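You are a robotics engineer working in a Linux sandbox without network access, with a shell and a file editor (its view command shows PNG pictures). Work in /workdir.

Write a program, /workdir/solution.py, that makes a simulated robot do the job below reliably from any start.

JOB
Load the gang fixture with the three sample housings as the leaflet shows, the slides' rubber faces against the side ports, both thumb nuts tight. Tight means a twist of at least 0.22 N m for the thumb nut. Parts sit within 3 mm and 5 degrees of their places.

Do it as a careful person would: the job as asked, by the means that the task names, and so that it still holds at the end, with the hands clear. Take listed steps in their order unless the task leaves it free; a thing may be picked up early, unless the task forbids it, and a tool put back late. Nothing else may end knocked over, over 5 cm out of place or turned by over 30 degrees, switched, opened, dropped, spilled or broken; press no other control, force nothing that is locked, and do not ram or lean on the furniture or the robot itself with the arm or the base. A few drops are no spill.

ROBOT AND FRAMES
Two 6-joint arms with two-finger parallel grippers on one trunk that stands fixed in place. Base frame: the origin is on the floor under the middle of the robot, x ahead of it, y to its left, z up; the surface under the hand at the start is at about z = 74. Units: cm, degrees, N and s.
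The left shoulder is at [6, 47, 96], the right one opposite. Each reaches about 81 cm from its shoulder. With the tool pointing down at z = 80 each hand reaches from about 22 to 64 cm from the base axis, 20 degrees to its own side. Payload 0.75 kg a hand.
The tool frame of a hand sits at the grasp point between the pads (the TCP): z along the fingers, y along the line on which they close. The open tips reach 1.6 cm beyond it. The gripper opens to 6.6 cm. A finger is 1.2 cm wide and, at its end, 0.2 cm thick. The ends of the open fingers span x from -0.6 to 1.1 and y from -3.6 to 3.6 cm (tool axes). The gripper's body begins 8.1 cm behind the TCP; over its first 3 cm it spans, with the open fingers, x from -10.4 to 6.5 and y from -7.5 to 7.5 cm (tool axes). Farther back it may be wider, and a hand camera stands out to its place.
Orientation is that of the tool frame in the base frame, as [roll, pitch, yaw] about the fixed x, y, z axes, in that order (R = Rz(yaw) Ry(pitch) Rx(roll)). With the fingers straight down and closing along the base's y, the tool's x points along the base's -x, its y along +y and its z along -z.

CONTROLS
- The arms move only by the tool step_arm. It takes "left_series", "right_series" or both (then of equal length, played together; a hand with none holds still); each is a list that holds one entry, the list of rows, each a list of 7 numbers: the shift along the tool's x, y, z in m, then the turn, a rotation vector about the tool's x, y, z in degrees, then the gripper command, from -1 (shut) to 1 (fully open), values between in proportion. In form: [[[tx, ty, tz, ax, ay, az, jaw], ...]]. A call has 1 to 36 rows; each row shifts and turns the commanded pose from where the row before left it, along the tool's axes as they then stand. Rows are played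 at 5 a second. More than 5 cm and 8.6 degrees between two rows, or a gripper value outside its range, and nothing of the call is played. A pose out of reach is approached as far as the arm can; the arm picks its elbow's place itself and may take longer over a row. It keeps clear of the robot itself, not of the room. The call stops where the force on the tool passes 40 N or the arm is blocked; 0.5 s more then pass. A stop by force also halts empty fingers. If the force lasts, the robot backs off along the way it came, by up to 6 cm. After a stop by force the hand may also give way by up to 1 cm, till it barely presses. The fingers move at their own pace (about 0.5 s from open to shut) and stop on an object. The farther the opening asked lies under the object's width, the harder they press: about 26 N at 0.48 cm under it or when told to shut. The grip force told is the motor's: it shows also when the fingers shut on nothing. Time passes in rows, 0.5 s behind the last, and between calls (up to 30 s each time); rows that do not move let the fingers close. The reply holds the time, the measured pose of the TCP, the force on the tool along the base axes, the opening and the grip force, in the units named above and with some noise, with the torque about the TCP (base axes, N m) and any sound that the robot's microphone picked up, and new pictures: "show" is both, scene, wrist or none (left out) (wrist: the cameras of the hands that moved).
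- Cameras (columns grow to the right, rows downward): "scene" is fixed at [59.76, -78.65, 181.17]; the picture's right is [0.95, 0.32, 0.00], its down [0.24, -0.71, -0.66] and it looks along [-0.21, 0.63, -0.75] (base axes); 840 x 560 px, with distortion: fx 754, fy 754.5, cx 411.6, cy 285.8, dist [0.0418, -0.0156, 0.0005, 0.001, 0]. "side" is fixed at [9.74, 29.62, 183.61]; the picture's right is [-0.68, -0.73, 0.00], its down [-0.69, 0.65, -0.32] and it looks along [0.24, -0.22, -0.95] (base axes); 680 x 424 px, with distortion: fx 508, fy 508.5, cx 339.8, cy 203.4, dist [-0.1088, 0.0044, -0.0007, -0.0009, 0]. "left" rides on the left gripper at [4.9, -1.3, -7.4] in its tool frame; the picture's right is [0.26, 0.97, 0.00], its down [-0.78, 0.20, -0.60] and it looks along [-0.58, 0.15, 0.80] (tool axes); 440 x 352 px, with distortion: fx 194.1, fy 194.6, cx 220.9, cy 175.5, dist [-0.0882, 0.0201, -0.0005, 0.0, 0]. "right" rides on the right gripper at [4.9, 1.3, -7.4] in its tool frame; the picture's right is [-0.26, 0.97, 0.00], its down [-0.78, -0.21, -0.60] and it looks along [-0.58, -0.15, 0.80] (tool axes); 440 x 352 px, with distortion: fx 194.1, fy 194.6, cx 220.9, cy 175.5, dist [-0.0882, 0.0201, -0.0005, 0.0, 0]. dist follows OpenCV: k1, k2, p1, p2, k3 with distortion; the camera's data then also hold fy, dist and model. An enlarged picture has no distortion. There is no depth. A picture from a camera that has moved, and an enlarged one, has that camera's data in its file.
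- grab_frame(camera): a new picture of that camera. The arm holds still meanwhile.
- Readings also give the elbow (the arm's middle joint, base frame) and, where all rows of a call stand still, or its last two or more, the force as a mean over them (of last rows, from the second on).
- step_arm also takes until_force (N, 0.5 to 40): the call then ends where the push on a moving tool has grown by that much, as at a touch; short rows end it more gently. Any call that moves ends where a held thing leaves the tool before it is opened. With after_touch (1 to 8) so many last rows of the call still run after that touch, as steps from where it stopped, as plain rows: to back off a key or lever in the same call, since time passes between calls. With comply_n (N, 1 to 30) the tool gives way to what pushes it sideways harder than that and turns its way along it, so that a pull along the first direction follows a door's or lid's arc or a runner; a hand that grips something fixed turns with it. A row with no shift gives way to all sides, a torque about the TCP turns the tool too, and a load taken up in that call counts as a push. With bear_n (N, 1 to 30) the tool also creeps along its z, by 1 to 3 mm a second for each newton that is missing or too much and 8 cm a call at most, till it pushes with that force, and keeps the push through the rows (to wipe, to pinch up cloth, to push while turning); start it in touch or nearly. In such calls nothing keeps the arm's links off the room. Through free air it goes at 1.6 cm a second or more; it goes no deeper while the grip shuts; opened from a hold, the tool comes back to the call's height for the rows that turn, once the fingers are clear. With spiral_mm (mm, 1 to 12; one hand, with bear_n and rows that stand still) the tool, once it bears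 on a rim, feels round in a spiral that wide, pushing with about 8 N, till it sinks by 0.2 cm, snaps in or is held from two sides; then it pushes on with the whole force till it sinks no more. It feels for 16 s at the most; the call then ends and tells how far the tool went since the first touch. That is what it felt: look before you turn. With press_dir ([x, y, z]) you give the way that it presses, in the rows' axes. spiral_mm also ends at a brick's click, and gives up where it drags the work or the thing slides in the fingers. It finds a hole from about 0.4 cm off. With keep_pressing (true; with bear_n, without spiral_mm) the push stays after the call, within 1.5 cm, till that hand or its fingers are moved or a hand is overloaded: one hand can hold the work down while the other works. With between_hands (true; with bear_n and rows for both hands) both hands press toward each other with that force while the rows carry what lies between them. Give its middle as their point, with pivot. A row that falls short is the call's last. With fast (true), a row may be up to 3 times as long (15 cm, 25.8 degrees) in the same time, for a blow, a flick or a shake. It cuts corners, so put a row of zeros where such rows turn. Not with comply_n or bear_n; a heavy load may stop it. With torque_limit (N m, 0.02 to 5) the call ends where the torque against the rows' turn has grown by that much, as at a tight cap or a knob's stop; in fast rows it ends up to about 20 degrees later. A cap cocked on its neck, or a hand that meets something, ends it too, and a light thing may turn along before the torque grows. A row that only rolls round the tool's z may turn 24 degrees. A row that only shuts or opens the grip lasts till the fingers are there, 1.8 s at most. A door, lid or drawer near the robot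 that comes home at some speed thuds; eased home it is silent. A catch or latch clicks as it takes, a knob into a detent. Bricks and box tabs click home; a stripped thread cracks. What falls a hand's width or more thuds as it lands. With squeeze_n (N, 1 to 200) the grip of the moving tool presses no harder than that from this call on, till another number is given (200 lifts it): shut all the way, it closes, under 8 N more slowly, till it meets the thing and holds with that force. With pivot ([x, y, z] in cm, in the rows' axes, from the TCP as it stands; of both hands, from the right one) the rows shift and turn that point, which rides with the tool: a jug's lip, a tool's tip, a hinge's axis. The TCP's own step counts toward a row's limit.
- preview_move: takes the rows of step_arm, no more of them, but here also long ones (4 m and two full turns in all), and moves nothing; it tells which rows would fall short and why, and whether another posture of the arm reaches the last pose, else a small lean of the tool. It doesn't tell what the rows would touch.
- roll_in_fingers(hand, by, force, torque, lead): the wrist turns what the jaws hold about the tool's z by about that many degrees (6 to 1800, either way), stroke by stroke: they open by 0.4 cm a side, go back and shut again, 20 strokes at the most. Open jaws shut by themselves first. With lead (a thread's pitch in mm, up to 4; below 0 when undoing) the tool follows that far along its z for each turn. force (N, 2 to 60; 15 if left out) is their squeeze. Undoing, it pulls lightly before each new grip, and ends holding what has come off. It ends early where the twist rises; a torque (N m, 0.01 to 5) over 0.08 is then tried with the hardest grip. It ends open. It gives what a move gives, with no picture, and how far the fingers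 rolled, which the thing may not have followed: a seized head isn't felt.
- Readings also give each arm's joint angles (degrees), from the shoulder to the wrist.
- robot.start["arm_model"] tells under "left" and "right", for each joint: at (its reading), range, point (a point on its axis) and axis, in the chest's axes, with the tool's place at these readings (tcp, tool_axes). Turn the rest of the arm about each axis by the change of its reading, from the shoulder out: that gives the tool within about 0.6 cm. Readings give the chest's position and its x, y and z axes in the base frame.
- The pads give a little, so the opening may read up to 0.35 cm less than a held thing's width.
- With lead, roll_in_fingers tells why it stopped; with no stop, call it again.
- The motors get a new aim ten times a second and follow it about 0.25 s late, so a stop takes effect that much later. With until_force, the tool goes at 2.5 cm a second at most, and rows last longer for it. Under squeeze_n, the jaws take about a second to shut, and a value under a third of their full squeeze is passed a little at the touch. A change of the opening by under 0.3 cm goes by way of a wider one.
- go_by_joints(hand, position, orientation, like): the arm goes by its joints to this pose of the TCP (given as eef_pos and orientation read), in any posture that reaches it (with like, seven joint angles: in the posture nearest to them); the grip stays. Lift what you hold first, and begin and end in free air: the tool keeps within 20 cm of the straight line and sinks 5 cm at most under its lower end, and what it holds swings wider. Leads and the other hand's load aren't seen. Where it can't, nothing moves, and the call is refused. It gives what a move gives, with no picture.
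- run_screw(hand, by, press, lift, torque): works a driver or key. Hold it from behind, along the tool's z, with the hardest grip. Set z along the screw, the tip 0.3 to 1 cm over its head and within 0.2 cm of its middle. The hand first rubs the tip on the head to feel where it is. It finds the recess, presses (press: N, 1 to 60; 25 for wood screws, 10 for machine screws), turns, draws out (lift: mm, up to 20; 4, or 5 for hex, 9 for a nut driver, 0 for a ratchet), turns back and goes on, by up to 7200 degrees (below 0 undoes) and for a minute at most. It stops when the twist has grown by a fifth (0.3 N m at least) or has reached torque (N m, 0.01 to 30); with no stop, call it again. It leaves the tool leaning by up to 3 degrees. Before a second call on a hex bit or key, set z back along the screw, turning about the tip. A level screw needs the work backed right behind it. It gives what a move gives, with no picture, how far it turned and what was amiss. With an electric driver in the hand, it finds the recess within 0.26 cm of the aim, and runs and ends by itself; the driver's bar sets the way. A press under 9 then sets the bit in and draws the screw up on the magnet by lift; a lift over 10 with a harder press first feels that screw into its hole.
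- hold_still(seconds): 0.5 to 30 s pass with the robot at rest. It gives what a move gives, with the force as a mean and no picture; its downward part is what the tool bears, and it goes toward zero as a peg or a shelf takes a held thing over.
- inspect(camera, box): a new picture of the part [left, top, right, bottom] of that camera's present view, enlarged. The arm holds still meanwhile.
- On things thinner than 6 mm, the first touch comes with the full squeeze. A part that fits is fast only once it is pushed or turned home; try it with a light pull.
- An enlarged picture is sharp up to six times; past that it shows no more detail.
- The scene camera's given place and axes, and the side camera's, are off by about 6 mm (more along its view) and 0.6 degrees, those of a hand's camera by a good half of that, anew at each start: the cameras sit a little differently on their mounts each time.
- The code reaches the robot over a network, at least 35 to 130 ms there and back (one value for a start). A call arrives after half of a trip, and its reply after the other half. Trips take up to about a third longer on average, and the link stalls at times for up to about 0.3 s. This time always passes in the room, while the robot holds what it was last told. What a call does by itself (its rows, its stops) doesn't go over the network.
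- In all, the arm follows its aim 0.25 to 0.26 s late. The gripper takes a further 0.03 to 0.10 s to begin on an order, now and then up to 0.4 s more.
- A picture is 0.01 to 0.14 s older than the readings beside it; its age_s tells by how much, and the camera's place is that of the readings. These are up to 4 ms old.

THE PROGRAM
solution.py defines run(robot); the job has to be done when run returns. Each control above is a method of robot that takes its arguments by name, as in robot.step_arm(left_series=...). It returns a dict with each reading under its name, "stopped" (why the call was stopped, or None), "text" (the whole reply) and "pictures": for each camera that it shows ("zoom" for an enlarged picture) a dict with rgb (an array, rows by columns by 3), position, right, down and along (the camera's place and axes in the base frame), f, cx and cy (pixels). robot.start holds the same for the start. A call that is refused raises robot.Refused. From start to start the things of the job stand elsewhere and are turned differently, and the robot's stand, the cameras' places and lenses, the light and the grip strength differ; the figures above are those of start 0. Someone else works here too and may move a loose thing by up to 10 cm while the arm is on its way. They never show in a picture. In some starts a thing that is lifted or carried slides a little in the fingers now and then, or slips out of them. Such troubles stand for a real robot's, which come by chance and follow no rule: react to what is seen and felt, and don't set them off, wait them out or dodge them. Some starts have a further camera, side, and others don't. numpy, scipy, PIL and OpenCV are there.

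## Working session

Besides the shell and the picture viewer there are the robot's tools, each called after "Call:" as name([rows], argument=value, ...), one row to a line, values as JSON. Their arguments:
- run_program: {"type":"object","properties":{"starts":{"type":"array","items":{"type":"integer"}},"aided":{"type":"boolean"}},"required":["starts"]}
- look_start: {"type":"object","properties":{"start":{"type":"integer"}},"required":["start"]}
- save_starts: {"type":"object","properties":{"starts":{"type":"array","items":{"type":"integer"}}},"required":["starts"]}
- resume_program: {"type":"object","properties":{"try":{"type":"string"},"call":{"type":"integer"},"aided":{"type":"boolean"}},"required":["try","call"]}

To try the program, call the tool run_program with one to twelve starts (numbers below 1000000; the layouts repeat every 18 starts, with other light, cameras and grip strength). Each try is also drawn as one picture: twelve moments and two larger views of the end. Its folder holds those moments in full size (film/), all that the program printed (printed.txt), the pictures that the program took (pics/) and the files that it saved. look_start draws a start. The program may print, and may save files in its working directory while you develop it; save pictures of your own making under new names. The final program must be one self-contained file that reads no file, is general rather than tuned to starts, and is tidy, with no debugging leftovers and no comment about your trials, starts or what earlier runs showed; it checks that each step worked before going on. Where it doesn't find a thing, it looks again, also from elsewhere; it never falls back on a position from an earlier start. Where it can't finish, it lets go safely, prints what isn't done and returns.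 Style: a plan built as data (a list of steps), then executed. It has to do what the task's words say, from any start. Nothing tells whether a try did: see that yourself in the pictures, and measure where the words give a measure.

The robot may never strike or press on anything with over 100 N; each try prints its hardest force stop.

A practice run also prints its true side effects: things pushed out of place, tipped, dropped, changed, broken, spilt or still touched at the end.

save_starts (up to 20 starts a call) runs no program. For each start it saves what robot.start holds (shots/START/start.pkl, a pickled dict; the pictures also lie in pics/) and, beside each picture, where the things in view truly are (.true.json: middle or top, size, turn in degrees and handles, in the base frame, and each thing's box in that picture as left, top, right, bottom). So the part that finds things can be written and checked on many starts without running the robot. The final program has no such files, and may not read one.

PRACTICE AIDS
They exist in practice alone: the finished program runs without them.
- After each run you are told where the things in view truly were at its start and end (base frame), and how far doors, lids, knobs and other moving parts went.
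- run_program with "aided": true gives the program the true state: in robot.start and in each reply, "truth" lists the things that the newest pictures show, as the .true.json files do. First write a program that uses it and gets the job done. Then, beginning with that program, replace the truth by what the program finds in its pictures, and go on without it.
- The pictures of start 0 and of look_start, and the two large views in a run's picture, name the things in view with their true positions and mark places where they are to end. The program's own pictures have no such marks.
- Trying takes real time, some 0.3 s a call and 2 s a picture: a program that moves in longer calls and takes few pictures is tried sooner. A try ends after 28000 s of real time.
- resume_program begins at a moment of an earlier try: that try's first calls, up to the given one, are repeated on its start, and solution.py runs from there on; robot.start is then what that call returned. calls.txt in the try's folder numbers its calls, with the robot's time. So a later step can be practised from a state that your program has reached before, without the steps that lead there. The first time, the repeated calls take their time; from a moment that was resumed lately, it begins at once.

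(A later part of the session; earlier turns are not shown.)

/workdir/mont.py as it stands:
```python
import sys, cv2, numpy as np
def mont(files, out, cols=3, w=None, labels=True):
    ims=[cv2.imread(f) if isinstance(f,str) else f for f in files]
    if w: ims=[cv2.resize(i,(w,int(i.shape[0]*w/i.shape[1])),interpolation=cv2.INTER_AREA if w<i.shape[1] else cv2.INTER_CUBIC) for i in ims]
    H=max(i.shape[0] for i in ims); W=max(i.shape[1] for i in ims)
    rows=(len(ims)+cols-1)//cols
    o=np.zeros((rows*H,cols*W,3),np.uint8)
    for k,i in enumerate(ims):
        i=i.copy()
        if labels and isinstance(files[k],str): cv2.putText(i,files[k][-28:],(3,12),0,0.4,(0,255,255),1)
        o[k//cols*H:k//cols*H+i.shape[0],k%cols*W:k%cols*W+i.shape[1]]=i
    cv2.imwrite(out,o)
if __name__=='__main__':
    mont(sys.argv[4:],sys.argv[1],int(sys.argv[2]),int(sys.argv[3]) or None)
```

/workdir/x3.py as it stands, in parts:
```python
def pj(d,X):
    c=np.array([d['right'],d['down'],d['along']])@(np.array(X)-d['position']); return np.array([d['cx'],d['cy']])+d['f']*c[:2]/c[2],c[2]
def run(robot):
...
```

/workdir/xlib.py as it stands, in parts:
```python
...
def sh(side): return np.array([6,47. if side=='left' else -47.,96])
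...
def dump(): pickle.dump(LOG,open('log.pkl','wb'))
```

View /workdir/tmp/a.png

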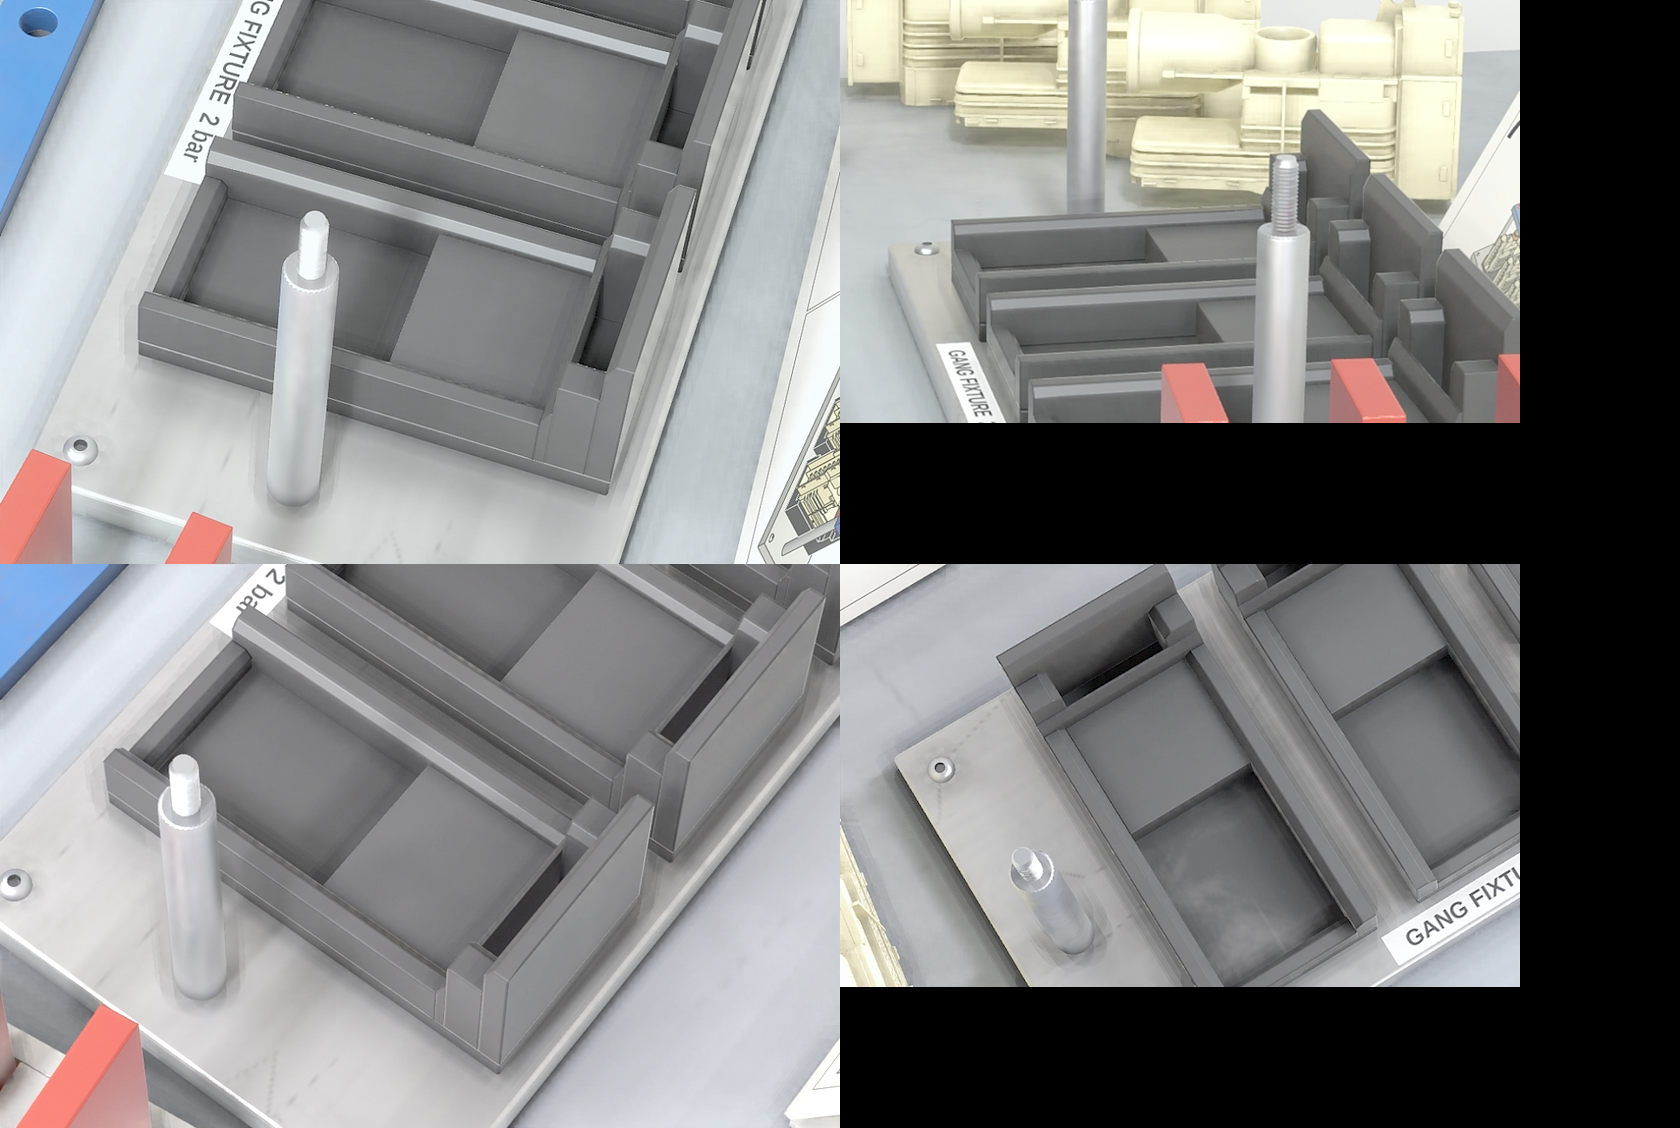

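View /workdir/tmp/b.png

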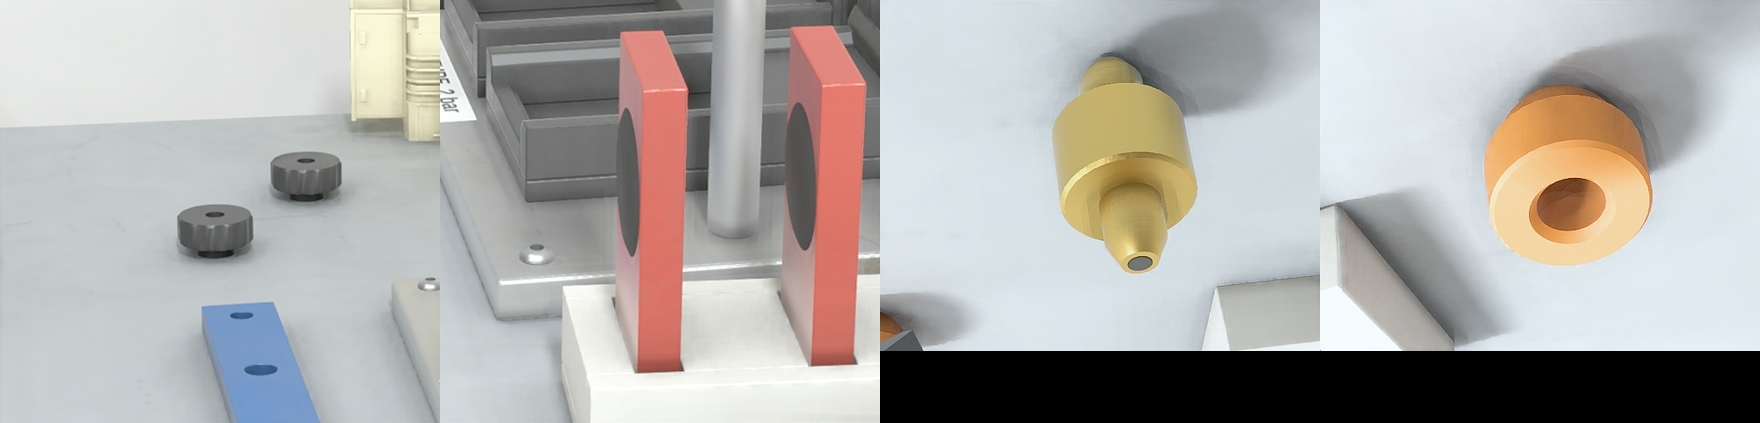

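```bash
cd /workdir
mkdir -p src; cat > src/a_geom.py <<'EOF'
import cv2
import numpy as np
from scipy.optimize import least_squares
from scipy.spatial import ConvexHull
from scipy.spatial.transform import Rotation

# ---------------------------------------------------------------- geometry

TABLE_Z = 74.0
UP = np.array([0.0, 0.0, 1.0])


def turn(vector):
    """Rotation matrix of a rotation vector in degrees."""
    return cv2.Rodrigues(np.radians(np.asarray(vector, float)))[0]


def turn_of(R):
    """Rotation vector, in degrees, of a rotation matrix."""
    return Rotation.from_matrix(R).as_rotvec(degrees=True)


def rot_x(angle):
    c, s = np.cos(np.radians(angle)), np.sin(np.radians(angle))
    return np.array([[1, 0, 0], [0, c, -s], [0, s, c]])


def rot_y(angle):
    c, s = np.cos(np.radians(angle)), np.sin(np.radians(angle))
    return np.array([[c, 0, s], [0, 1, 0], [-s, 0, c]])


def rot_z(angle):
    c, s = np.cos(np.radians(angle)), np.sin(np.radians(angle))
    return np.array([[c, -s, 0], [s, c, 0], [0, 0, 1]])


def pose(position=(0, 0, 0), R=None):
    T = np.eye(4)
    T[:3, 3] = position
    if R is not None:
        T[:3, :3] = R
    return T


def inverse(T):
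    return pose(-T[:3, :3].T @ T[:3, 3], T[:3, :3].T)


def apply(T, points):
    return np.asarray(points, float) @ T[:3, :3].T + T[:3, 3]


def shifted(T, shift):
    return pose(T[:3, 3] + shift, T[:3, :3])


def twisted(T, twist, centre):
    """T turned about centre by twist[3:] (degrees), then shifted by twist[:3]."""
    R = turn(twist[3:])
    return pose(R @ (T[:3, 3] - centre) + centre + twist[:3], R @ T[:3, :3])


def unit(v):
    v = np.asarray(v, float)
    return v / np.maximum(np.linalg.norm(v, axis=-1, keepdims=True), 1e-9)


def norm(v):
    return float(np.linalg.norm(v))


def heading(v):
    return float(np.degrees(np.arctan2(v[1], v[0])))


def wrap(angle):
    return (angle + 180.0) % 360.0 - 180.0


def angle_between(a, b):
    return float(np.degrees(np.arccos(np.clip(unit(a) @ unit(b), -1, 1))))


def align(a, b):
    """The smallest rotation that takes direction a to direction b."""
    return turn(unit(np.cross(a, b)) * angle_between(a, b))
EOF
cat > src/b_fit.py <<'EOF'


# ---------------------------------------------------------------- pictures and model fitting

class View:
    """A picture with its camera; T is the camera's pose (x right, y down, z along)."""

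    def __init__(self, picture):
        u, _, vt = np.linalg.svd(np.array([picture["right"], picture["down"], picture["along"]], float).T)
        self.T = pose(picture["position"], u @ vt)
        self.rgb = np.asarray(picture["rgb"])
        self.size = np.array(self.rgb.shape[1::-1])
        self.f = np.array([picture["f"], picture.get("fy", picture["f"])], float)
        self.centre = np.array([picture["cx"], picture["cy"]], float) - PIXEL_ORIGIN
        self.dist = np.array(picture.get("dist", [0] * 5), float)
        self.blockers = []
        self._slopes = {}

    @property
    def eye(self):
        return self.T[:3, 3]

    def project(self, points):
        c = (np.asarray(points, float) - self.eye) @ self.T[:3, :3]
        depth = np.maximum(c[..., 2], 1e-3)
        x, y = c[..., 0] / depth, c[..., 1] / depth
        k1, k2, p1, p2, k3 = self.dist
        r = np.minimum(x * x + y * y, 4.0)
        g = 1 + r * (k1 + r * (k2 + r * k3))
        flat = np.stack([x * g + 2 * p1 * x * y + p2 * (r + 2 * x * x),
                         y * g + p1 * (r + 2 * y * y) + 2 * p2 * x * y], -1)
        return flat * self.f + self.centre

    def inside(self, pixels, margin=0):
        return ((pixels >= margin) & (pixels <= self.size - 1 - margin)).all(-1)

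    def rays(self, pixels):
        pixels = np.asarray(pixels, float)
        flat = ((pixels - self.centre) / self.f).reshape(-1, 1, 2)
        flat = cv2.undistortPoints(flat, np.eye(3), self.dist).reshape(pixels.shape)
        return unit(np.concatenate([flat, np.ones_like(flat[..., :1])], -1) @ self.T[:3, :3].T)

    def on_level(self, pixels, z):
        rays = self.rays(pixels)
        return self.eye + rays * (z - self.eye[2]) / np.minimum(rays[..., 2:], -1e-3)

    def sees(self, points, margin=2):
        points = np.atleast_2d(points)
        return self.inside(self.project(points), margin) & ~hidden(self.eye, points, self.blockers)

    def slopes(self, blur):
        """Gradients of the picture's logarithm, and their noise level."""
        if blur not in self._slopes:
            image = cv2.GaussianBlur(np.log(self.rgb.astype(np.float32) + 18), (0, 0), blur)
            gx, gy = (cv2.Sobel(image, cv2.CV_32F, *d, ksize=3) / 8 for d in ((1, 0), (0, 1)))
            noise = np.percentile(np.sqrt((gx * gx + gy * gy).mean(-1)), 40)
            self._slopes[blur] = gx, gy, max(float(noise), 0.002)
        return self._slopes[blur]

    def contrast(self, pixels, normals, blur):
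        """Signed slopes of the three colours along the normals, in units of noise."""
        gx, gy, noise = self.slopes(blur)
        return (sample(gx, pixels) * normals[..., :1] + sample(gy, pixels) * normals[..., 1:]) / noise


def sample(image, pixels):
    pixels = np.asarray(pixels, np.float32)
    grid = pixels.reshape(len(pixels), -1, 2)
    values = cv2.remap(image, grid[..., 0], grid[..., 1], cv2.INTER_LINEAR)
    return values.reshape(pixels.shape[:-1] + image.shape[2:])


def solid(corners):
    """The bounding planes of the convex body around some points."""
    return np.unique(ConvexHull(np.asarray(corners, float)).equations.round(5), axis=0)


def box_corners(x, y, z):
    return np.array([[a, b, c] for a in x for b in y for c in z], float)


def placed(solids, T):
    back = inverse(T)
    return [planes @ back for planes in solids]


def hidden(eye, points, solids, skin=0.02):
    """Which points lie behind one of the convex bodies as seen from the eye."""
    result = np.zeros(len(points), bool)
    rays = points - eye
    for planes in solids:
        start = planes[:, :3] @ eye + planes[:, 3] + skin
        rate = rays @ planes[:, :3].T
        at = -start / np.where(np.abs(rate) < 1e-9, 1e-9, rate)
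        enter = np.where(rate < -1e-9, at, 0).max(1)
        leave = np.where(rate >= -1e-9, at, 1).min(1)
        result |= enter < np.minimum(leave, 1)
    return result


class Shape:
    """Edges and bulk of a rigid thing in its own frame."""

    def __init__(self):
        self.lines, self.rings, self.cones, self.solids, self.hulls = [], [], [], [], []

    def body(self, corners):
        self.hulls.append(np.asarray(corners, float))
        self.solids.append(solid(corners))
        return self

    def outline(self, corners, closed=True):
        corners = np.asarray(corners, float)
        self.lines += list(zip(corners, np.roll(corners, -1, 0)))[:len(corners) - (not closed)]
        return self

    def prism(self, face, sweep, edges=True):
        face = np.asarray(face, float)
        if edges:
            self.outline(face).outline(face + sweep)
            self.lines += list(zip(face, face + sweep))
        return self.body(np.vstack([face, face + sweep]))

    def box(self, x, y, z, edges=True):
        face = [[x[0], y[0], z[0]], [x[1], y[0], z[0]], [x[1], y[1], z[0]], [x[0], y[1], z[0]]]
        return self.prism(face, UP * (z[1] - z[0]), edges)

    def ring(self, centre, radius, axis=UP):
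        self.rings.append((np.asarray(centre, float), radius, align(UP, axis)))
        return self

    def lathe(self, origin, profile, axis=UP, rings=True):
        """A turned body; profile lists (radius, height) from one end to the other."""
        origin, axis, R = np.asarray(origin, float), np.asarray(axis, float), align(UP, axis)
        around = np.radians(np.arange(0, 360, 20))
        circle = np.stack([np.cos(around), np.sin(around), 0 * around], 1) @ R.T
        for k, (radius, height) in enumerate(profile):
            if rings is True or k in (rings or ()):
                self.ring(origin + axis * height, radius, axis)
        for (r0, h0), (r1, h1) in zip(profile, profile[1:]):
            if h1 - h0 > 1e-3:
                self.cones.append((origin + axis * h0, r0, r1, h1 - h0, R))
                self.body(np.vstack([origin + axis * h0 + r0 * circle, origin + axis * h1 + r1 * circle]))
        return self

    def edges(self, eye, spacing):
        """Points on the edges and outlines, with their tangents."""
        lines = list(self.lines)
        for base, r0, r1, height, R in self.cones:
            e = R.T @ (eye - base)
            reach = (r0 + (r1 - r0) * e[2] / height) / max(np.hypot(e[0], e[1]), 1e-6)
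            for side in (-1, 1) if abs(reach) < 0.97 else ():
                a = np.arctan2(e[1], e[0]) + side * np.arccos(reach)
                out = R @ [np.cos(a), np.sin(a), 0]
                lines.append((base + r0 * out, base + r1 * out + R[:, 2] * height))
        points, tangents = [], []
        for a, b in lines:
            count = int(norm(b - a) / spacing)
            points.append(a + np.outer((np.arange(count) + 0.5) / max(count, 1), b - a))
            tangents.append(np.tile(unit(b - a), (count, 1)))
        for centre, radius, R in self.rings:
            a = np.linspace(0, 2 * np.pi, max(10, int(2 * np.pi * radius / spacing)), endpoint=False)
            points.append(centre + radius * np.stack([np.cos(a), np.sin(a), 0 * a], 1) @ R.T)
            tangents.append(np.stack([-np.sin(a), np.cos(a), 0 * a], 1) @ R.T)
        return np.vstack(points), np.vstack(tangents)

    def visible_edges(self, view, T, step=4.0):
        """Edge points (own frame) that the view shows, their pixels and picture normals."""
        eye = apply(inverse(T), view.eye)
        middle = np.vstack(self.hulls).mean(0)
        points, tangents = self.edges(eye, step * max(norm(eye - middle), 6.0) / view.f[0])
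        keep = view.inside(view.project(apply(T, points)), 3)
        points, tangents = points[keep], tangents[keep]
        keep = ~hidden(eye, points, self.solids) & ~hidden(view.eye, apply(T, points), view.blockers)
        points, tangents = points[keep], tangents[keep]
        pixels = view.project(apply(T, points))
        along = unit(view.project(apply(T, points + 0.01 * tangents)) - pixels)
        return points, pixels, along[:, ::-1] * [1, -1]


def edge_peaks(view, pixels, normals, reach, blur):
    """Offsets along the normals at which the picture has an edge, and the edges' strengths."""
    offsets = np.arange(-reach - 1, reach + 2, dtype=float)
    at = pixels[:, None] + offsets[:, None] * normals[:, None]
    along = normals[:, None, ::-1] * [1.3, -1.3]
    slope = sum(view.contrast(at + k * along, normals[:, None], blur) for k in (-1, 0, 1)) / 3
    size = np.sqrt((slope ** 2).mean(-1))
    left, mid, right = size[:, :-2], size[:, 1:-1], size[:, 2:]
    peak = (mid >= left) & (mid > right) & (mid > 1.8)
    fine = 0.5 * (left - right) / np.minimum(left - 2 * mid + right, -1e-6)
    return offsets[1:-1] + np.where(peak, fine, 0), np.where(peak, mid, 0)


class Fit:
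    """Result of fitting a shape: its pose, how sure that is, and the share of edges found."""

    def __init__(self, T, covariance, share, count):
        self.T, self.covariance, self.share, self.count = T, covariance, share, count


def fit_shape(views, shape, T0, spread, centre=None, reaches=(8, 5, 3, 2), start=None):
    """Move a shape from T0 till its edges lie on those of the pictures.

    spread gives the expected errors of T0 as a twist about centre: six deviations or a covariance.
    """
    centre = T0[:3, 3] if centre is None else centre
    spread = np.asarray(spread, float)
    prior = np.diag(spread ** -2.0) if spread.ndim == 1 else np.linalg.inv(spread)
    T = T0 if start is None else start
    twist = np.r_[np.zeros(3), turn_of(T[:3, :3] @ T0[:3, :3].T)]
    twist[:3] = T[:3, 3] - twisted(T0, twist, centre)[:3, 3]
    information, share, count = prior, 0.0, 0
    for reach in reaches:
        rows, offsets, strengths = [], [], []
        for view in views:
            points, pixels, normals = shape.visible_edges(view, T)
            if len(points) < 4:
                continue
            nudged = [view.project(apply(twisted(T0, twist + d, centre), points)) for d in 0.01 * np.eye(6)]
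            rows.append(np.stack([((p - pixels) * normals).sum(1) / 0.01 for p in nudged], 1))
            found = edge_peaks(view, pixels, normals, reach + 1, 1.0 if reach < 6 else 1.5)
            offsets.append(found[0])
            strengths.append(found[1])
        if not rows:
            return Fit(T0, np.linalg.inv(prior), 0.0, 0)
        J, offsets, strengths = np.vstack(rows), np.vstack(offsets), np.vstack(strengths)
        merit, step = strengths / (strengths + 5), np.zeros(6)
        for width in np.geomspace(0.6 * reach, 0.3 * reach, 4):
            miss = offsets - (J @ step)[:, None]
            weights = merit * np.exp(-0.5 * (miss / width) ** 2)
            best = np.arange(len(J)), weights.argmax(1)
            weight = weights[best] / (2.0 * width) ** 2
            information = prior + J.T @ (J * weight[:, None])
            step = np.linalg.solve(information, J.T @ (weight * offsets[best]) - prior @ twist)
        twist = twist + step
        T = twisted(T0, twist, centre)
        on_edge = (np.abs(miss[best]) < 1.1) & (strengths[best] > 2.5)
        share, count = float(on_edge.mean()), int(on_edge.sum())
    return Fit(T, np.linalg.inv(information), share, count)


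def best_shift(view, shape, T, reach):
    """The shift in the picture (pixels) that lays the most of a shape's edges on edges, and its score."""
    _, pixels, normals = shape.visible_edges(view, T)
    if len(pixels) < 8:
        return np.zeros(2), 0.0
    pick = slice(None, None, max(1, len(pixels) // 400))
    pixels, normals = pixels[pick], normals[pick]
    steps = np.arange(-reach, reach + 0.1, max(1.0, reach / 22))
    shifts = np.stack(np.meshgrid(steps, steps), -1).reshape(-1, 2)
    size = np.abs(view.contrast(pixels[:, None] + shifts, normals[:, None], 1.5)).mean(-1)
    score = (size / (size + 8)).mean(0)
    return shifts[score.argmax()], float(score.max())


def swung(view, T, shift):
    """T turned about the eye so that it moves by shift in the picture."""
    pixel = np.clip(view.project(T[:3, 3]), 0, view.size)
    return twisted(T, np.r_[0, 0, 0, turn_of(align(view.rays(pixel), view.rays(pixel + shift)))], view.eye)
EOF
cat > dev.py <<'EOF'
import glob, pickle, json, time
PIXEL_ORIGIN=0.5
for f in sorted(glob.glob('/workdir/src/[a-c]_*.py')): exec(open(f).read())
from mont import mont
def overlay(view,shape,T,k=1,col=(0,255,0),im=None,gamma=0.6,step=2.):
    if im is None:
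        im=(255*(view.rgb/255.)**gamma).astype(np.uint8)[...,::-1].copy()
        im=cv2.resize(im,None,fx=k,fy=k,interpolation=cv2.INTER_CUBIC)
    _,px,_=shape.visible_edges(view,T,step)
    for u in (px+.5)*k-.5:
        im[int(round(u[1]))%im.shape[0],int(round(u[0]))%im.shape[1]]=col
    return im
def load(p): return pickle.load(open(p,'rb'))
np.set_printoptions(precision=2,suppress=True,linewidth=170)
EOF
cat > fixmodel.py <<'EOF'
from dev import *
P0=dict(h0=1.2,wo=3.6,wi=2.7,hw=2.7,ch=.6,cw=.3,xf=-7.2,hf=2.2,xfi=-6.35,xs=0.2,hh=2.0,hl=.8,xri=5.3,xr=5.7,hr=2.9,
        xg0=5.75,xg1=7.1,gi=2.35,hg=4.5,gc=.5,xb0=7.1,xb1=7.9,hb=6.4,bc=.8,bw=.35,sx=-1.1,sy=15.5,sh=10.8,st=13.0,sr=.8,tr=.4,lx0=-8.75,lx1=-7.45,ly=5.5,px=9,py=18,kx=7.5,ky=16.5,kr=.5,pitch=9.)
def make(P):
    g=type('P',(),P); s=Shape(); h=g.h0
    s.box((-g.px,g.px),(-g.py,g.py),(0,h))
    s.outline([[g.lx0,-g.ly,h],[g.lx1,-g.ly,h],[g.lx1,g.ly,h],[g.lx0,g.ly,h]])
    for x in(-g.kx,g.kx):
        for y in(-g.ky,g.ky): s.ring([x,y,h+.03],g.kr)
    for y in(-g.sy,g.sy): s.lathe([g.sx,y,h],[(g.sr,0),(g.sr,g.sh),(g.tr,g.sh),(g.tr,g.st-.15),(g.tr-.12,g.st)],rings=(1,4))
    for y in(-g.pitch,0,g.pitch):
        for k in(-1,1):
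            s.prism([[g.xf,y+k*a,h+b] for a,b in((g.wo,0),(g.wo,g.hw),(g.wi+g.cw,g.hw),(g.wi,g.hw-g.ch),(g.wi,0))],[g.xr-g.xf,0,0])
            s.prism([[g.xg0,y+k*a,h+b] for a,b in((g.wo,0),(g.wo,g.hg),(g.gi+g.cw,g.hg),(g.gi,g.hg-g.gc),(g.gi,0))],[g.xg1-g.xg0,0,0])
        s.prism([[a,y-g.wi,h+b] for a,b in((g.xf,0),(g.xf,g.hf),(g.xfi-g.cw,g.hf),(g.xfi,g.hf-g.ch),(g.xfi,0))],[0,2*g.wi,0])
        s.prism([[a,y-g.wo,h+b] for a,b in((g.xb1,0),(g.xb1,g.hb),(g.xb0+g.bw,g.hb),(g.xb0,g.hb-g.bc),(g.xb0,0))],[0,2*g.wo,0])
        s.box((g.xri,g.xr),(y-g.wi,y+g.wi),(h,h+g.hr))
        s.box((g.xfi,g.xri),(y-g.wi,y+g.wi),(h,h+g.hl),edges=False)
        s.box((g.xs,g.xri),(y-g.wi,y+g.wi),(h,h+g.hh),edges=False)
        s.outline([[g.xs,y-g.wi,h+g.hh],[g.xs,y+g.wi,h+g.hh]],False)
    return s
C={0:(46.6,11.1),1:(57.2,1.1),2:(45.5,11.1),6:(47.3,23.3),7:(56.7,-1.3),4:(47.5,5.9)}
if __name__=='__main__':
    S=make(P0); ims=[]
    for run,s in(('005',1),('005',4)):
        for l in load(f'runs/{run}_start{s}/log.pkl'):
            if l['kind']=='fix' and l['tag'] in('nestR','nestL') and (s,l['cam'],l['tag']) in((1,'scene','nestR'),(1,'side','nestL'),(4,'side','nestL'),(4,'scene','nestR')):
                v=View(l['pic']); T=pose([*C[s],74]); t0=time.time()
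                d,sc=best_shift(v,S,T,110); T1=swung(v,T,d)
                f=fit_shape([v],S,T1,[.5,.5,.5,.5,.5,.5],reaches=(12,8,5,3,2)); print(d,sc,f.share,f.count,f.T[:3,3],time.time()-t0)
                ims.append(overlay(v,S,f.T))
    mont(ims,'tmp/a.png',2)
EOF
python3 fixmodel.py
```

```text
[10.  0.] 0.416745556425649 0.504713169943442 1874 [57.48  0.93 73.89] 1.298208475112915
[-10.  15.] 0.28289437441534016 0.46732394366197183 1659 [56.34 -0.44 74.04] 1.0750348567962646
[-35. -25.] 0.40455169142276676 0.5119957817031373 1942 [46.37  5.73 74.65] 1.2035026550292969
[ 0. 10.] 0.37873289683129735 0.6385542168674698 1855 [47.27  6.06 73.94] 0.9416065216064453
```

View /workdir/tmp/a.png

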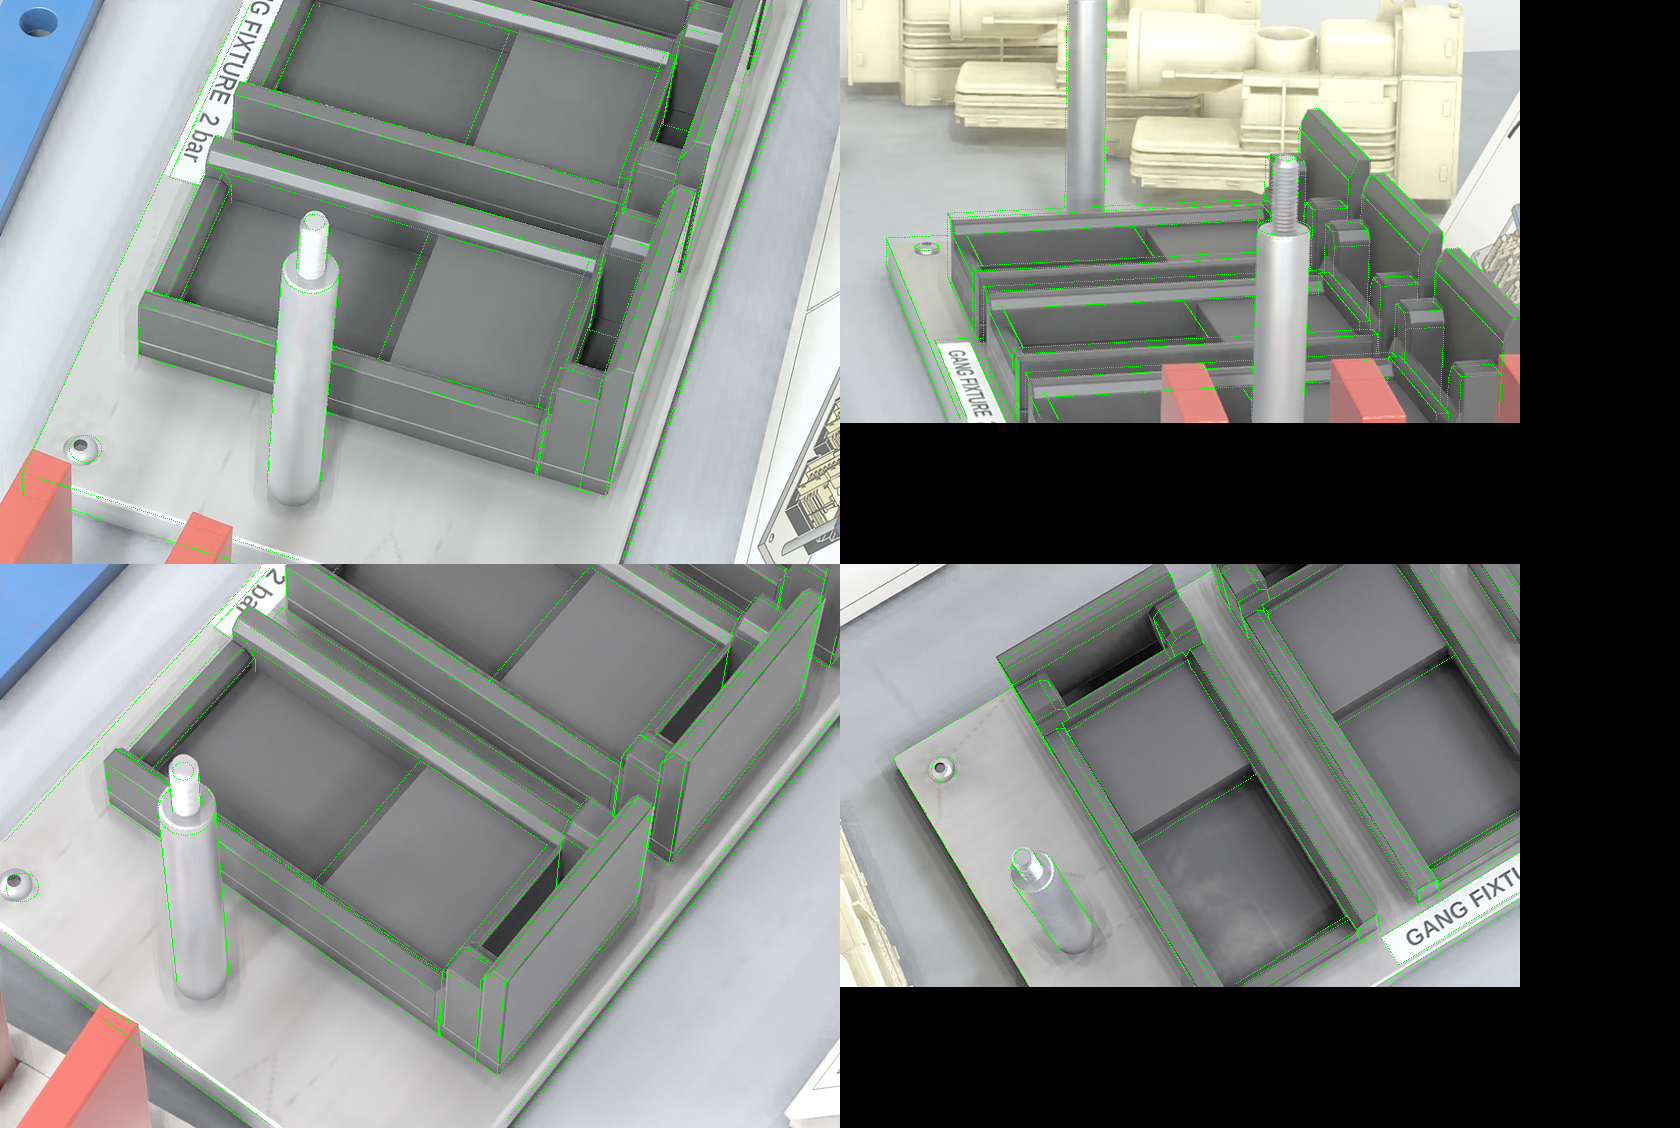

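```bash
cd /workdir; cat >> dev.py <<'EOF'
def bundle(make,P,free,items,reaches=(6,4,3,2,2),psig=0.15,step=4.,verbose=True):
    """items: dicts with view,T,sig ; refines P (dict) and the poses."""
    P=dict(P); P00=dict(P)
    for it in items: it.setdefault('T0',it['T'].copy()); it.setdefault('tw',np.zeros(6))
    for reach in reaches:
        S=make(P); Ss=[make({**P,k:P[k]+1e-5}) for k in free]; n=len(free); N=n+6*len(items)
        blocks=[]
        for i,it in enumerate(items):
            v,T=it['view'],it['T']; eye=apply(inverse(T),v.eye); sp=step*norm(eye-np.vstack(S.hulls).mean(0))/v.f[0]*1.00137
            X,D=S.edges(eye,sp); keep=v.inside(v.project(apply(T,X)),3)
            keep[keep]=~hidden(eye,X[keep],S.solids)&~hidden(v.eye,apply(T,X[keep]),v.blockers)
            px=v.project(apply(T,X[keep])); nr=unit(v.project(apply(T,(X+.01*D)[keep]))-px)[:,::-1]*[1,-1]
            J=np.zeros((len(px),n+6))
            for j,Sj in enumerate(Ss):
                Xj=Sj.edges(eye,sp)[0]
                if len(Xj)==len(X): J[:,j]=((v.project(apply(T,Xj[keep]))-px)*nr).sum(1)/1e-5
            for j in range(6): J[:,n+j]=((v.project(apply(twisted(it['T0'],it['tw']+.001*np.eye(6)[j],it['T0'][:3,3]),X[keep]))-px)*nr).sum(1)/.001
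            blocks.append((np.r_[:n,n+6*i:n+6*i+6],J,*edge_peaks(v,px,nr,reach+1,1.0)))
        pr=np.r_[np.full(n,psig),np.concatenate([it['sig'] for it in items])]**-2.
        cur=np.r_[[P[k]-P00[k] for k in free],np.concatenate([it['tw'] for it in items])]; d=np.zeros(N)
        for width in np.geomspace(.6*reach,.3*reach,4):
            H=np.diag(pr); g=-pr*cur; sh=[]
            for idx,J,off,st in blocks:
                miss=off-(J@d[idx])[:,None]; W=st/(st+5)*np.exp(-.5*(miss/width)**2); b=np.arange(len(J)),W.argmax(1); w=W[b]/(2*width)**2
                H[np.ix_(idx,idx)]+=J.T@(J*w[:,None]); g[idx]+=J.T@(w*off[b]); sh.append(((abs(miss[b])<1.1)&(st[b]>2.5)).mean())
            d=np.linalg.solve(H,g)
        for j,k in enumerate(free): P[k]+=d[j]
        for i,it in enumerate(items): it['tw']=it['tw']+d[n+6*i:n+6*i+6]; it['T']=twisted(it['T0'],it['tw'],it['T0'][:3,3]); it['share']=sh[i]
        if verbose: print(reach,np.mean(sh))
    sd=np.sqrt(np.diag(np.linalg.inv(H)))
    print(', '.join(f'{k}={P[k]:.3f}'+(f'(?{sd[j]:.2f})' if sd[j]>.02 else '') for j,k in enumerate(free)))
    return P
EOF
python3 - <<'EOF'
import re
s=open('fixmodel.py').read()
s=s.replace("[g.xr-g.xf,0,0]","[g.xri-g.xf,0,0]")
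s=s.replace("s.box((g.xri,g.xr),(y-g.wi,y+g.wi),(h,h+g.hr))","s.prism([[a,y-g.wo,h+b] for a,b in((g.xri,0),(g.xri,g.hr-g.rc),(g.xm,g.hr),(g.xg0,g.hr-g.rd),(g.xg0,0))],[0,2*g.wo,0])")
s=s.replace("xs=0.2,","xs=0.35,rc=.6,rd=.5,xm=5.6,gw=.3,fw=.3,fc=.6,").replace("xri=5.3,xr=5.7,hr=2.9","xri=5.4,hr=3.0").replace("xg0=5.75","xg0=5.8").replace("(g.gi+g.cw,g.hg)","(g.gi+g.gw,g.hg)").replace("(g.xfi-g.cw,g.hf),(g.xfi,g.hf-g.ch)","(g.xfi-g.fw,g.hf),(g.xfi,g.hf-g.fc)").replace("sh=10.8,st=13.0","sh=10.9,st=13.1")
s=s[:s.index("if __name__")]+'''
if __name__=='__main__':
    S=make(P0); items=[]
    for run,s in(('005',1),('005',4),('004',0),('004',1),('004',6),('004',7)):
        for l in load(f'runs/{run}_start{s}/log.pkl'):
            if l['kind']=='fix' and l['tag'] in('nestR','nestL','fixture'):
                v=View(l['pic']); T=pose([*C[s],74])
                d,sc=best_shift(v,S,T,110 if l['tag']!='fixture' else 44); T1=swung(v,T,d)
                f=fit_shape([v],S,T1,[.7,.7,.7,.5,.5,.5],reaches=(12,8,5,3,2)); print(s,l['cam'],round(f.share,2),end='; ')
                if f.share>.4: items.append(dict(view=v,T=f.T,sig=[2,2,2,1,1,1],s=s))
    P=bundle(make,P0,[k for k in P0 if k not in('py','hl')],items,reaches=(8,6,4,3,2,2))
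    pickle.dump((P,items),open('tmp/fixP.pkl','wb'))
    for it in items: print(it['s'],it['T'][:3,3],turn_of(it['T'][:3,:3]),round(it['share'],2))
    S=make(P); mont([overlay(it['view'],S,it['T']) for it in (items[0],items[3],items[4],items[7])],'tmp/a.png',2)
'''
open('fixmodel.py','w').write(s)
EOF
python3 fixmodel.py
```

```text
1 scene 0.52; 1 scene 0.59; 1 side 0.4; 1 side 0.47; 4 scene 0.51; 4 scene 0.5; 4 side 0.59; 4 side 0.63; 0 scene 0.62; 0 side 0.59; 1 scene 0.68; 1 side 0.52; 6 scene 0.64; 6 side 0.47; 7 scene 0.6; 7 side 0.37; 8 0.6049958802057419
6 0.6767140290388661
4 0.7106684698793683
3 0.7403618709602466
2 0.7422123934407219
2 0.7412969142805524
h0=1.241, wo=3.614, wi=2.734, hw=2.579, ch=0.283, cw=0.274, xf=-7.218, hf=1.649, xfi=-6.282, xs=0.601, rc=0.549, rd=0.220, xm=5.740, gw=0.273, fw=0.386, fc=0.493, hh=2.156, xri=5.594, hr=2.687, xg0=5.907, xg1=7.153, gi=2.264, hg=4.791, gc=0.376, xb0=7.204, xb1=8.023, hb=6.556, bc=0.492, bw=0.308, sx=-1.105, sy=15.560, sh=11.005, st=13.305, sr=0.801, tr=0.397, lx0=-8.532, lx1=-7.542, ly=5.542, px=9.076, kx=7.506, ky=16.618, kr=0.450, pitch=9.037
1 [57.33  1.17 73.76] [ 0.17 -0.19  0.59] 0.72
1 [57.35  1.08 73.84] [-0.04 -0.23  0.62] 0.8
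1 [56.69  0.82 73.35] [-0.47  0.24 -0.01] 0.68
1 [56.68  0.77 73.37] [-0.46  0.25 -0.03] 0.72
4 [46.32  5.73 74.78] [0.49 0.08 0.  ] 0.76
4 [46.28  5.78 74.68] [0.25 0.12 0.05] 0.8
4 [47.44  6.05 73.63] [ 0.26 -0.14  0.24] 0.72
4 [47.7   5.99 73.73] [-0.1  -2.96  0.24] 0.59
0 [45.12 11.44 72.98] [ 0.22  1.31 -0.1 ] 0.81
0 [47.18 11.14 73.77] [ 0.64  0.43 -0.07] 0.74
1 [57.39  0.99 73.95] [-0.04 -0.38  0.61] 0.79
1 [56.74  1.05 73.28] [-0.44  0.33  0.04] 0.67
6 [47.65 22.16 75.03] [ 0.55 -0.51 -0.15] 0.76
6 [46.96 22.12 73.7 ] [ 0.09 -0.15  0.52] 0.79
7 [56.3  -1.43 74.7 ] [-0.86  0.2  -0.73] 0.78
```

View /workdir/tmp/a.png

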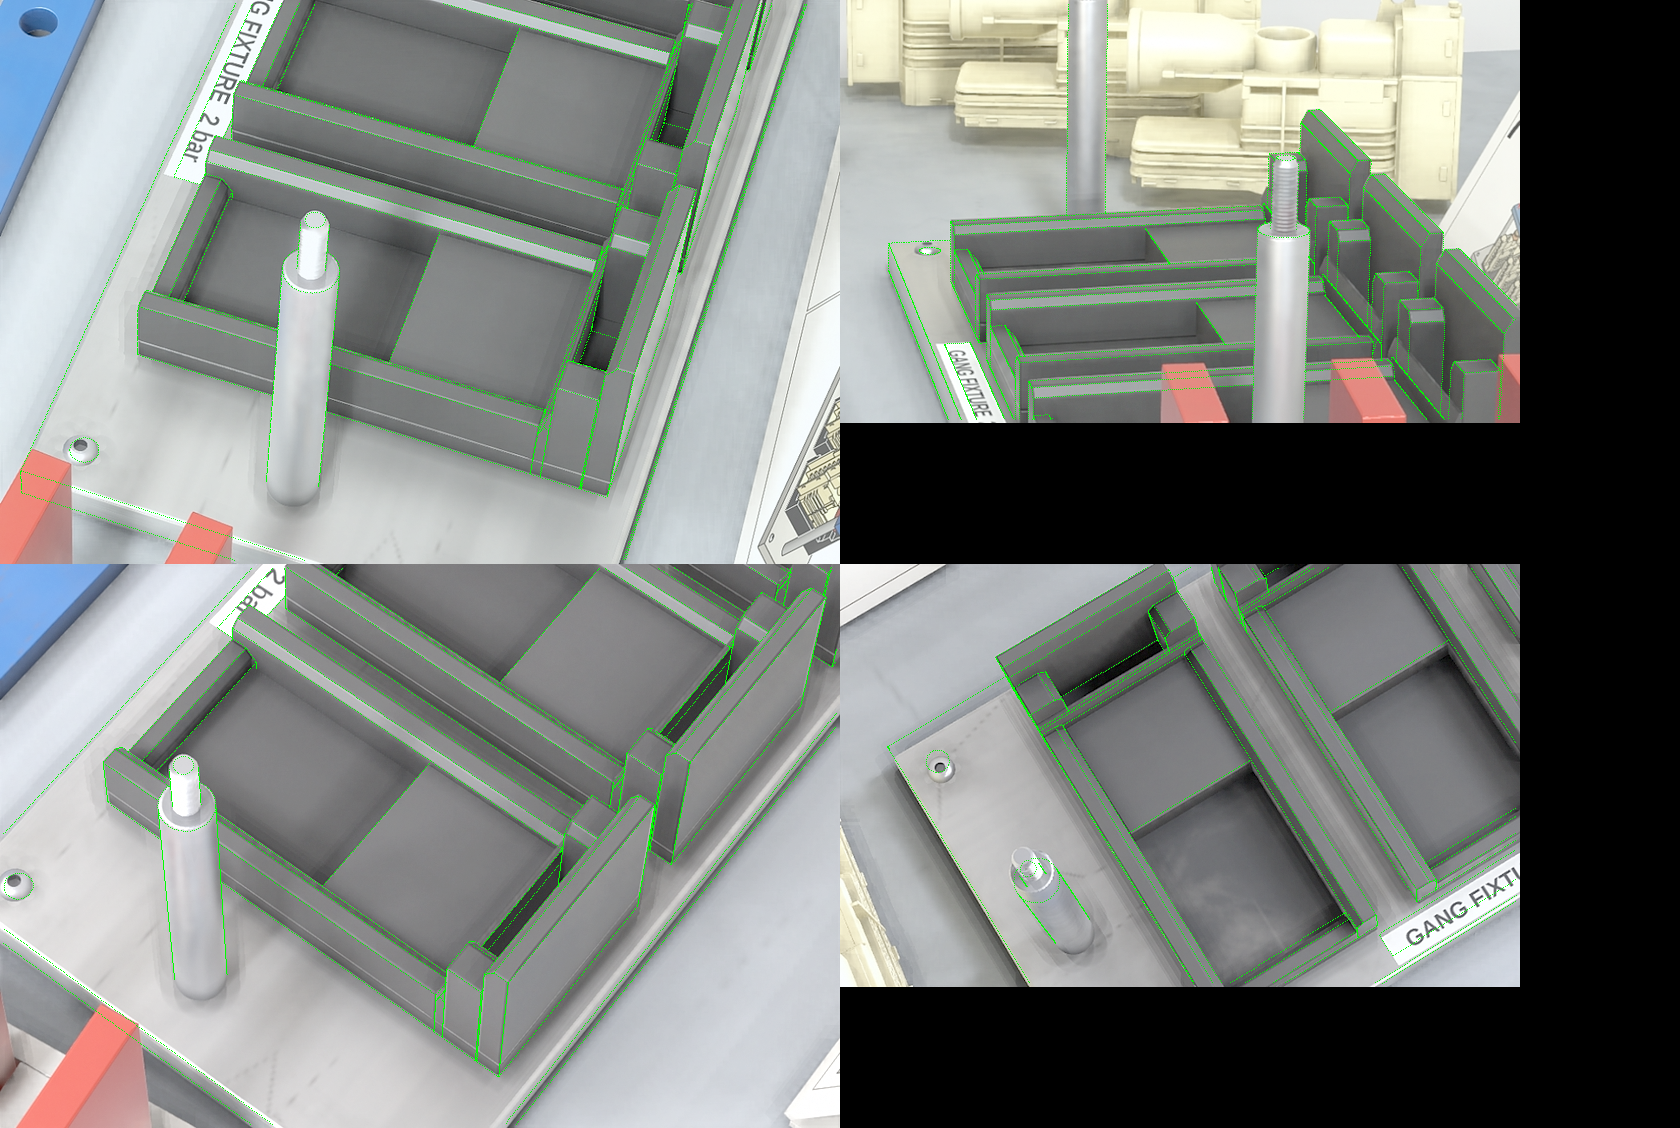

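```bash
cd /workdir; cat > t1.py <<'EOF'
from fixmodel import *
P,items=load('tmp/fixP.pkl') if 0 else (None,None)
P=dict(P0); P.update(h0=1.2, wo=3.6, wi=2.72, hw=2.6, ch=0.3, cw=0.3, xf=-7.19, hf=1.7, xfi=-6.28, xs=0.6, rc=0.4, rd=0.4, xm=5.7, gw=0.3, fw=0.3, fc=0.3, hh=2.16, xri=5.4, hr=2.9, xg0=5.88, xg1=7.15, gi=2.26, hg=4.8, gc=0.35, xb0=7.18, xb1=8.0, hb=6.55, bc=0.45, bw=0.3, sx=-1.1, sy=15.5, sh=11.0, st=13.3, sr=0.8, tr=0.4, lx0=-8.85, lx1=-7.52, ly=5.5, px=9., kx=7.5, ky=16.5, kr=0.47, pitch=9.)
S=make(P); items=[]
for run,s in(('005',1),('005',4),('004',0),('004',1),('004',6),('004',7)):
    for l in load(f'runs/{run}_start{s}/log.pkl'):
        if l['kind']=='fix' and l['tag'] in('nestR','nestL','fixture'):
            v=View(l['pic']); T=pose([*C[s],74])
            d,sc=best_shift(v,S,T,110 if l['tag']!='fixture' else 44); T1=swung(v,T,d)
            f=fit_shape([v],S,T1,[.7,.7,.7,.3,.3,.3],reaches=(12,8,5,3,2))
            if f.share>.45: items.append(dict(view=v,T=f.T,sig=[2,2,2,.2,.2,.2],s=s))
P=bundle(make,P,[k for k in P if k not in('py','hl','px','sy','pitch','h0','kx','ky')],items,reaches=(5,4,3,2,2),psig=.05)
for it in items: print(it['s'],it['T'][:3,3],turn_of(it['T'][:3,:3]),round(it['share'],2))
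S=make(P); ims=[]
for i,(x,y) in((3,(430,190)),(4,(420,330)),(7,(170,30)),(0,(510,330))):
    it=items[i]; k=3; v=it['view']
    im=cv2.resize(np.clip(v.rgb*2.5,0,255).astype(np.uint8)[...,::-1],None,fx=k,fy=k,interpolation=cv2.INTER_CUBIC)
    ims.append(im[y*k:(y+160)*k,x*k:(x+150)*k].copy())
    ims.append(overlay(v,S,it['T'],k,im=im,step=1.2)[y*k:(y+160)*k,x*k:(x+150)*k])
mont(ims,'tmp/a.png',4)
EOF
python3 t1.py
```

```text
5 0.7152609814030595
4 0.7334466205419163
3 0.7435577273546228
2 0.7445910028189894
2 0.7453412263682213
wo=3.605, wi=2.719, hw=2.553, ch=0.285, cw=0.272, xf=-7.142, hf=1.623, xfi=-6.274, xs=0.668, rc=0.476, rd=0.374(?0.04), xm=5.800, gw=0.277, fw=0.315, fc=0.362, hh=2.128, xri=5.608, hr=2.656, xg0=5.970, xg1=7.191, gi=2.253, hg=4.762, gc=0.365, xb0=7.263, xb1=8.083, hb=6.518, bc=0.491, bw=0.308, sx=-1.039, sh=10.976, st=13.275, sr=0.798, tr=0.395, lx0=-8.794, lx1=-7.469, ly=5.524, kr=0.441
1 [57.28  1.09 73.93] [ 0.37 -0.19  0.6 ] 0.76
1 [57.29  1.08 73.93] [ 0.31 -0.18  0.6 ] 0.85
1 [56.57  0.62 73.49] [-0.4   0.28  0.01] 0.67
1 [56.57  0.58 73.51] [-0.41  0.29 -0.  ] 0.71
4 [46.31  5.64 75.02] [ 0.59  0.05 -0.03] 0.8
4 [46.24  5.76 74.83] [ 0.7   0.1  -0.02] 0.83
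4 [47.31  6.09 73.93] [ 0.49 -0.17  0.26] 0.74
4 [47.29  6.05 73.87] [0.02 0.57 0.17] 0.74
0 [45.2  10.84 73.74] [ 0.12  0.99 -0.14] 0.81
0 [47.06 11.17 74.04] [ 0.54  0.21 -0.1 ] 0.73
1 [57.27  1.13 73.86] [ 0.39 -0.14  0.6 ] 0.81
1 [56.61  0.81 73.44] [-0.41  0.36  0.06] 0.66
6 [47.57 22.3  75.  ] [ 0.82 -0.4  -0.15] 0.78
6 [46.59 21.88 73.98] [ 0.1  -0.06  0.52] 0.78
7 [56.12 -1.33 74.98] [-1.01  0.25 -0.79] 0.77
7 [57.15  1.02 74.38] [ 0.02 -0.08  0.18] 0.5
```

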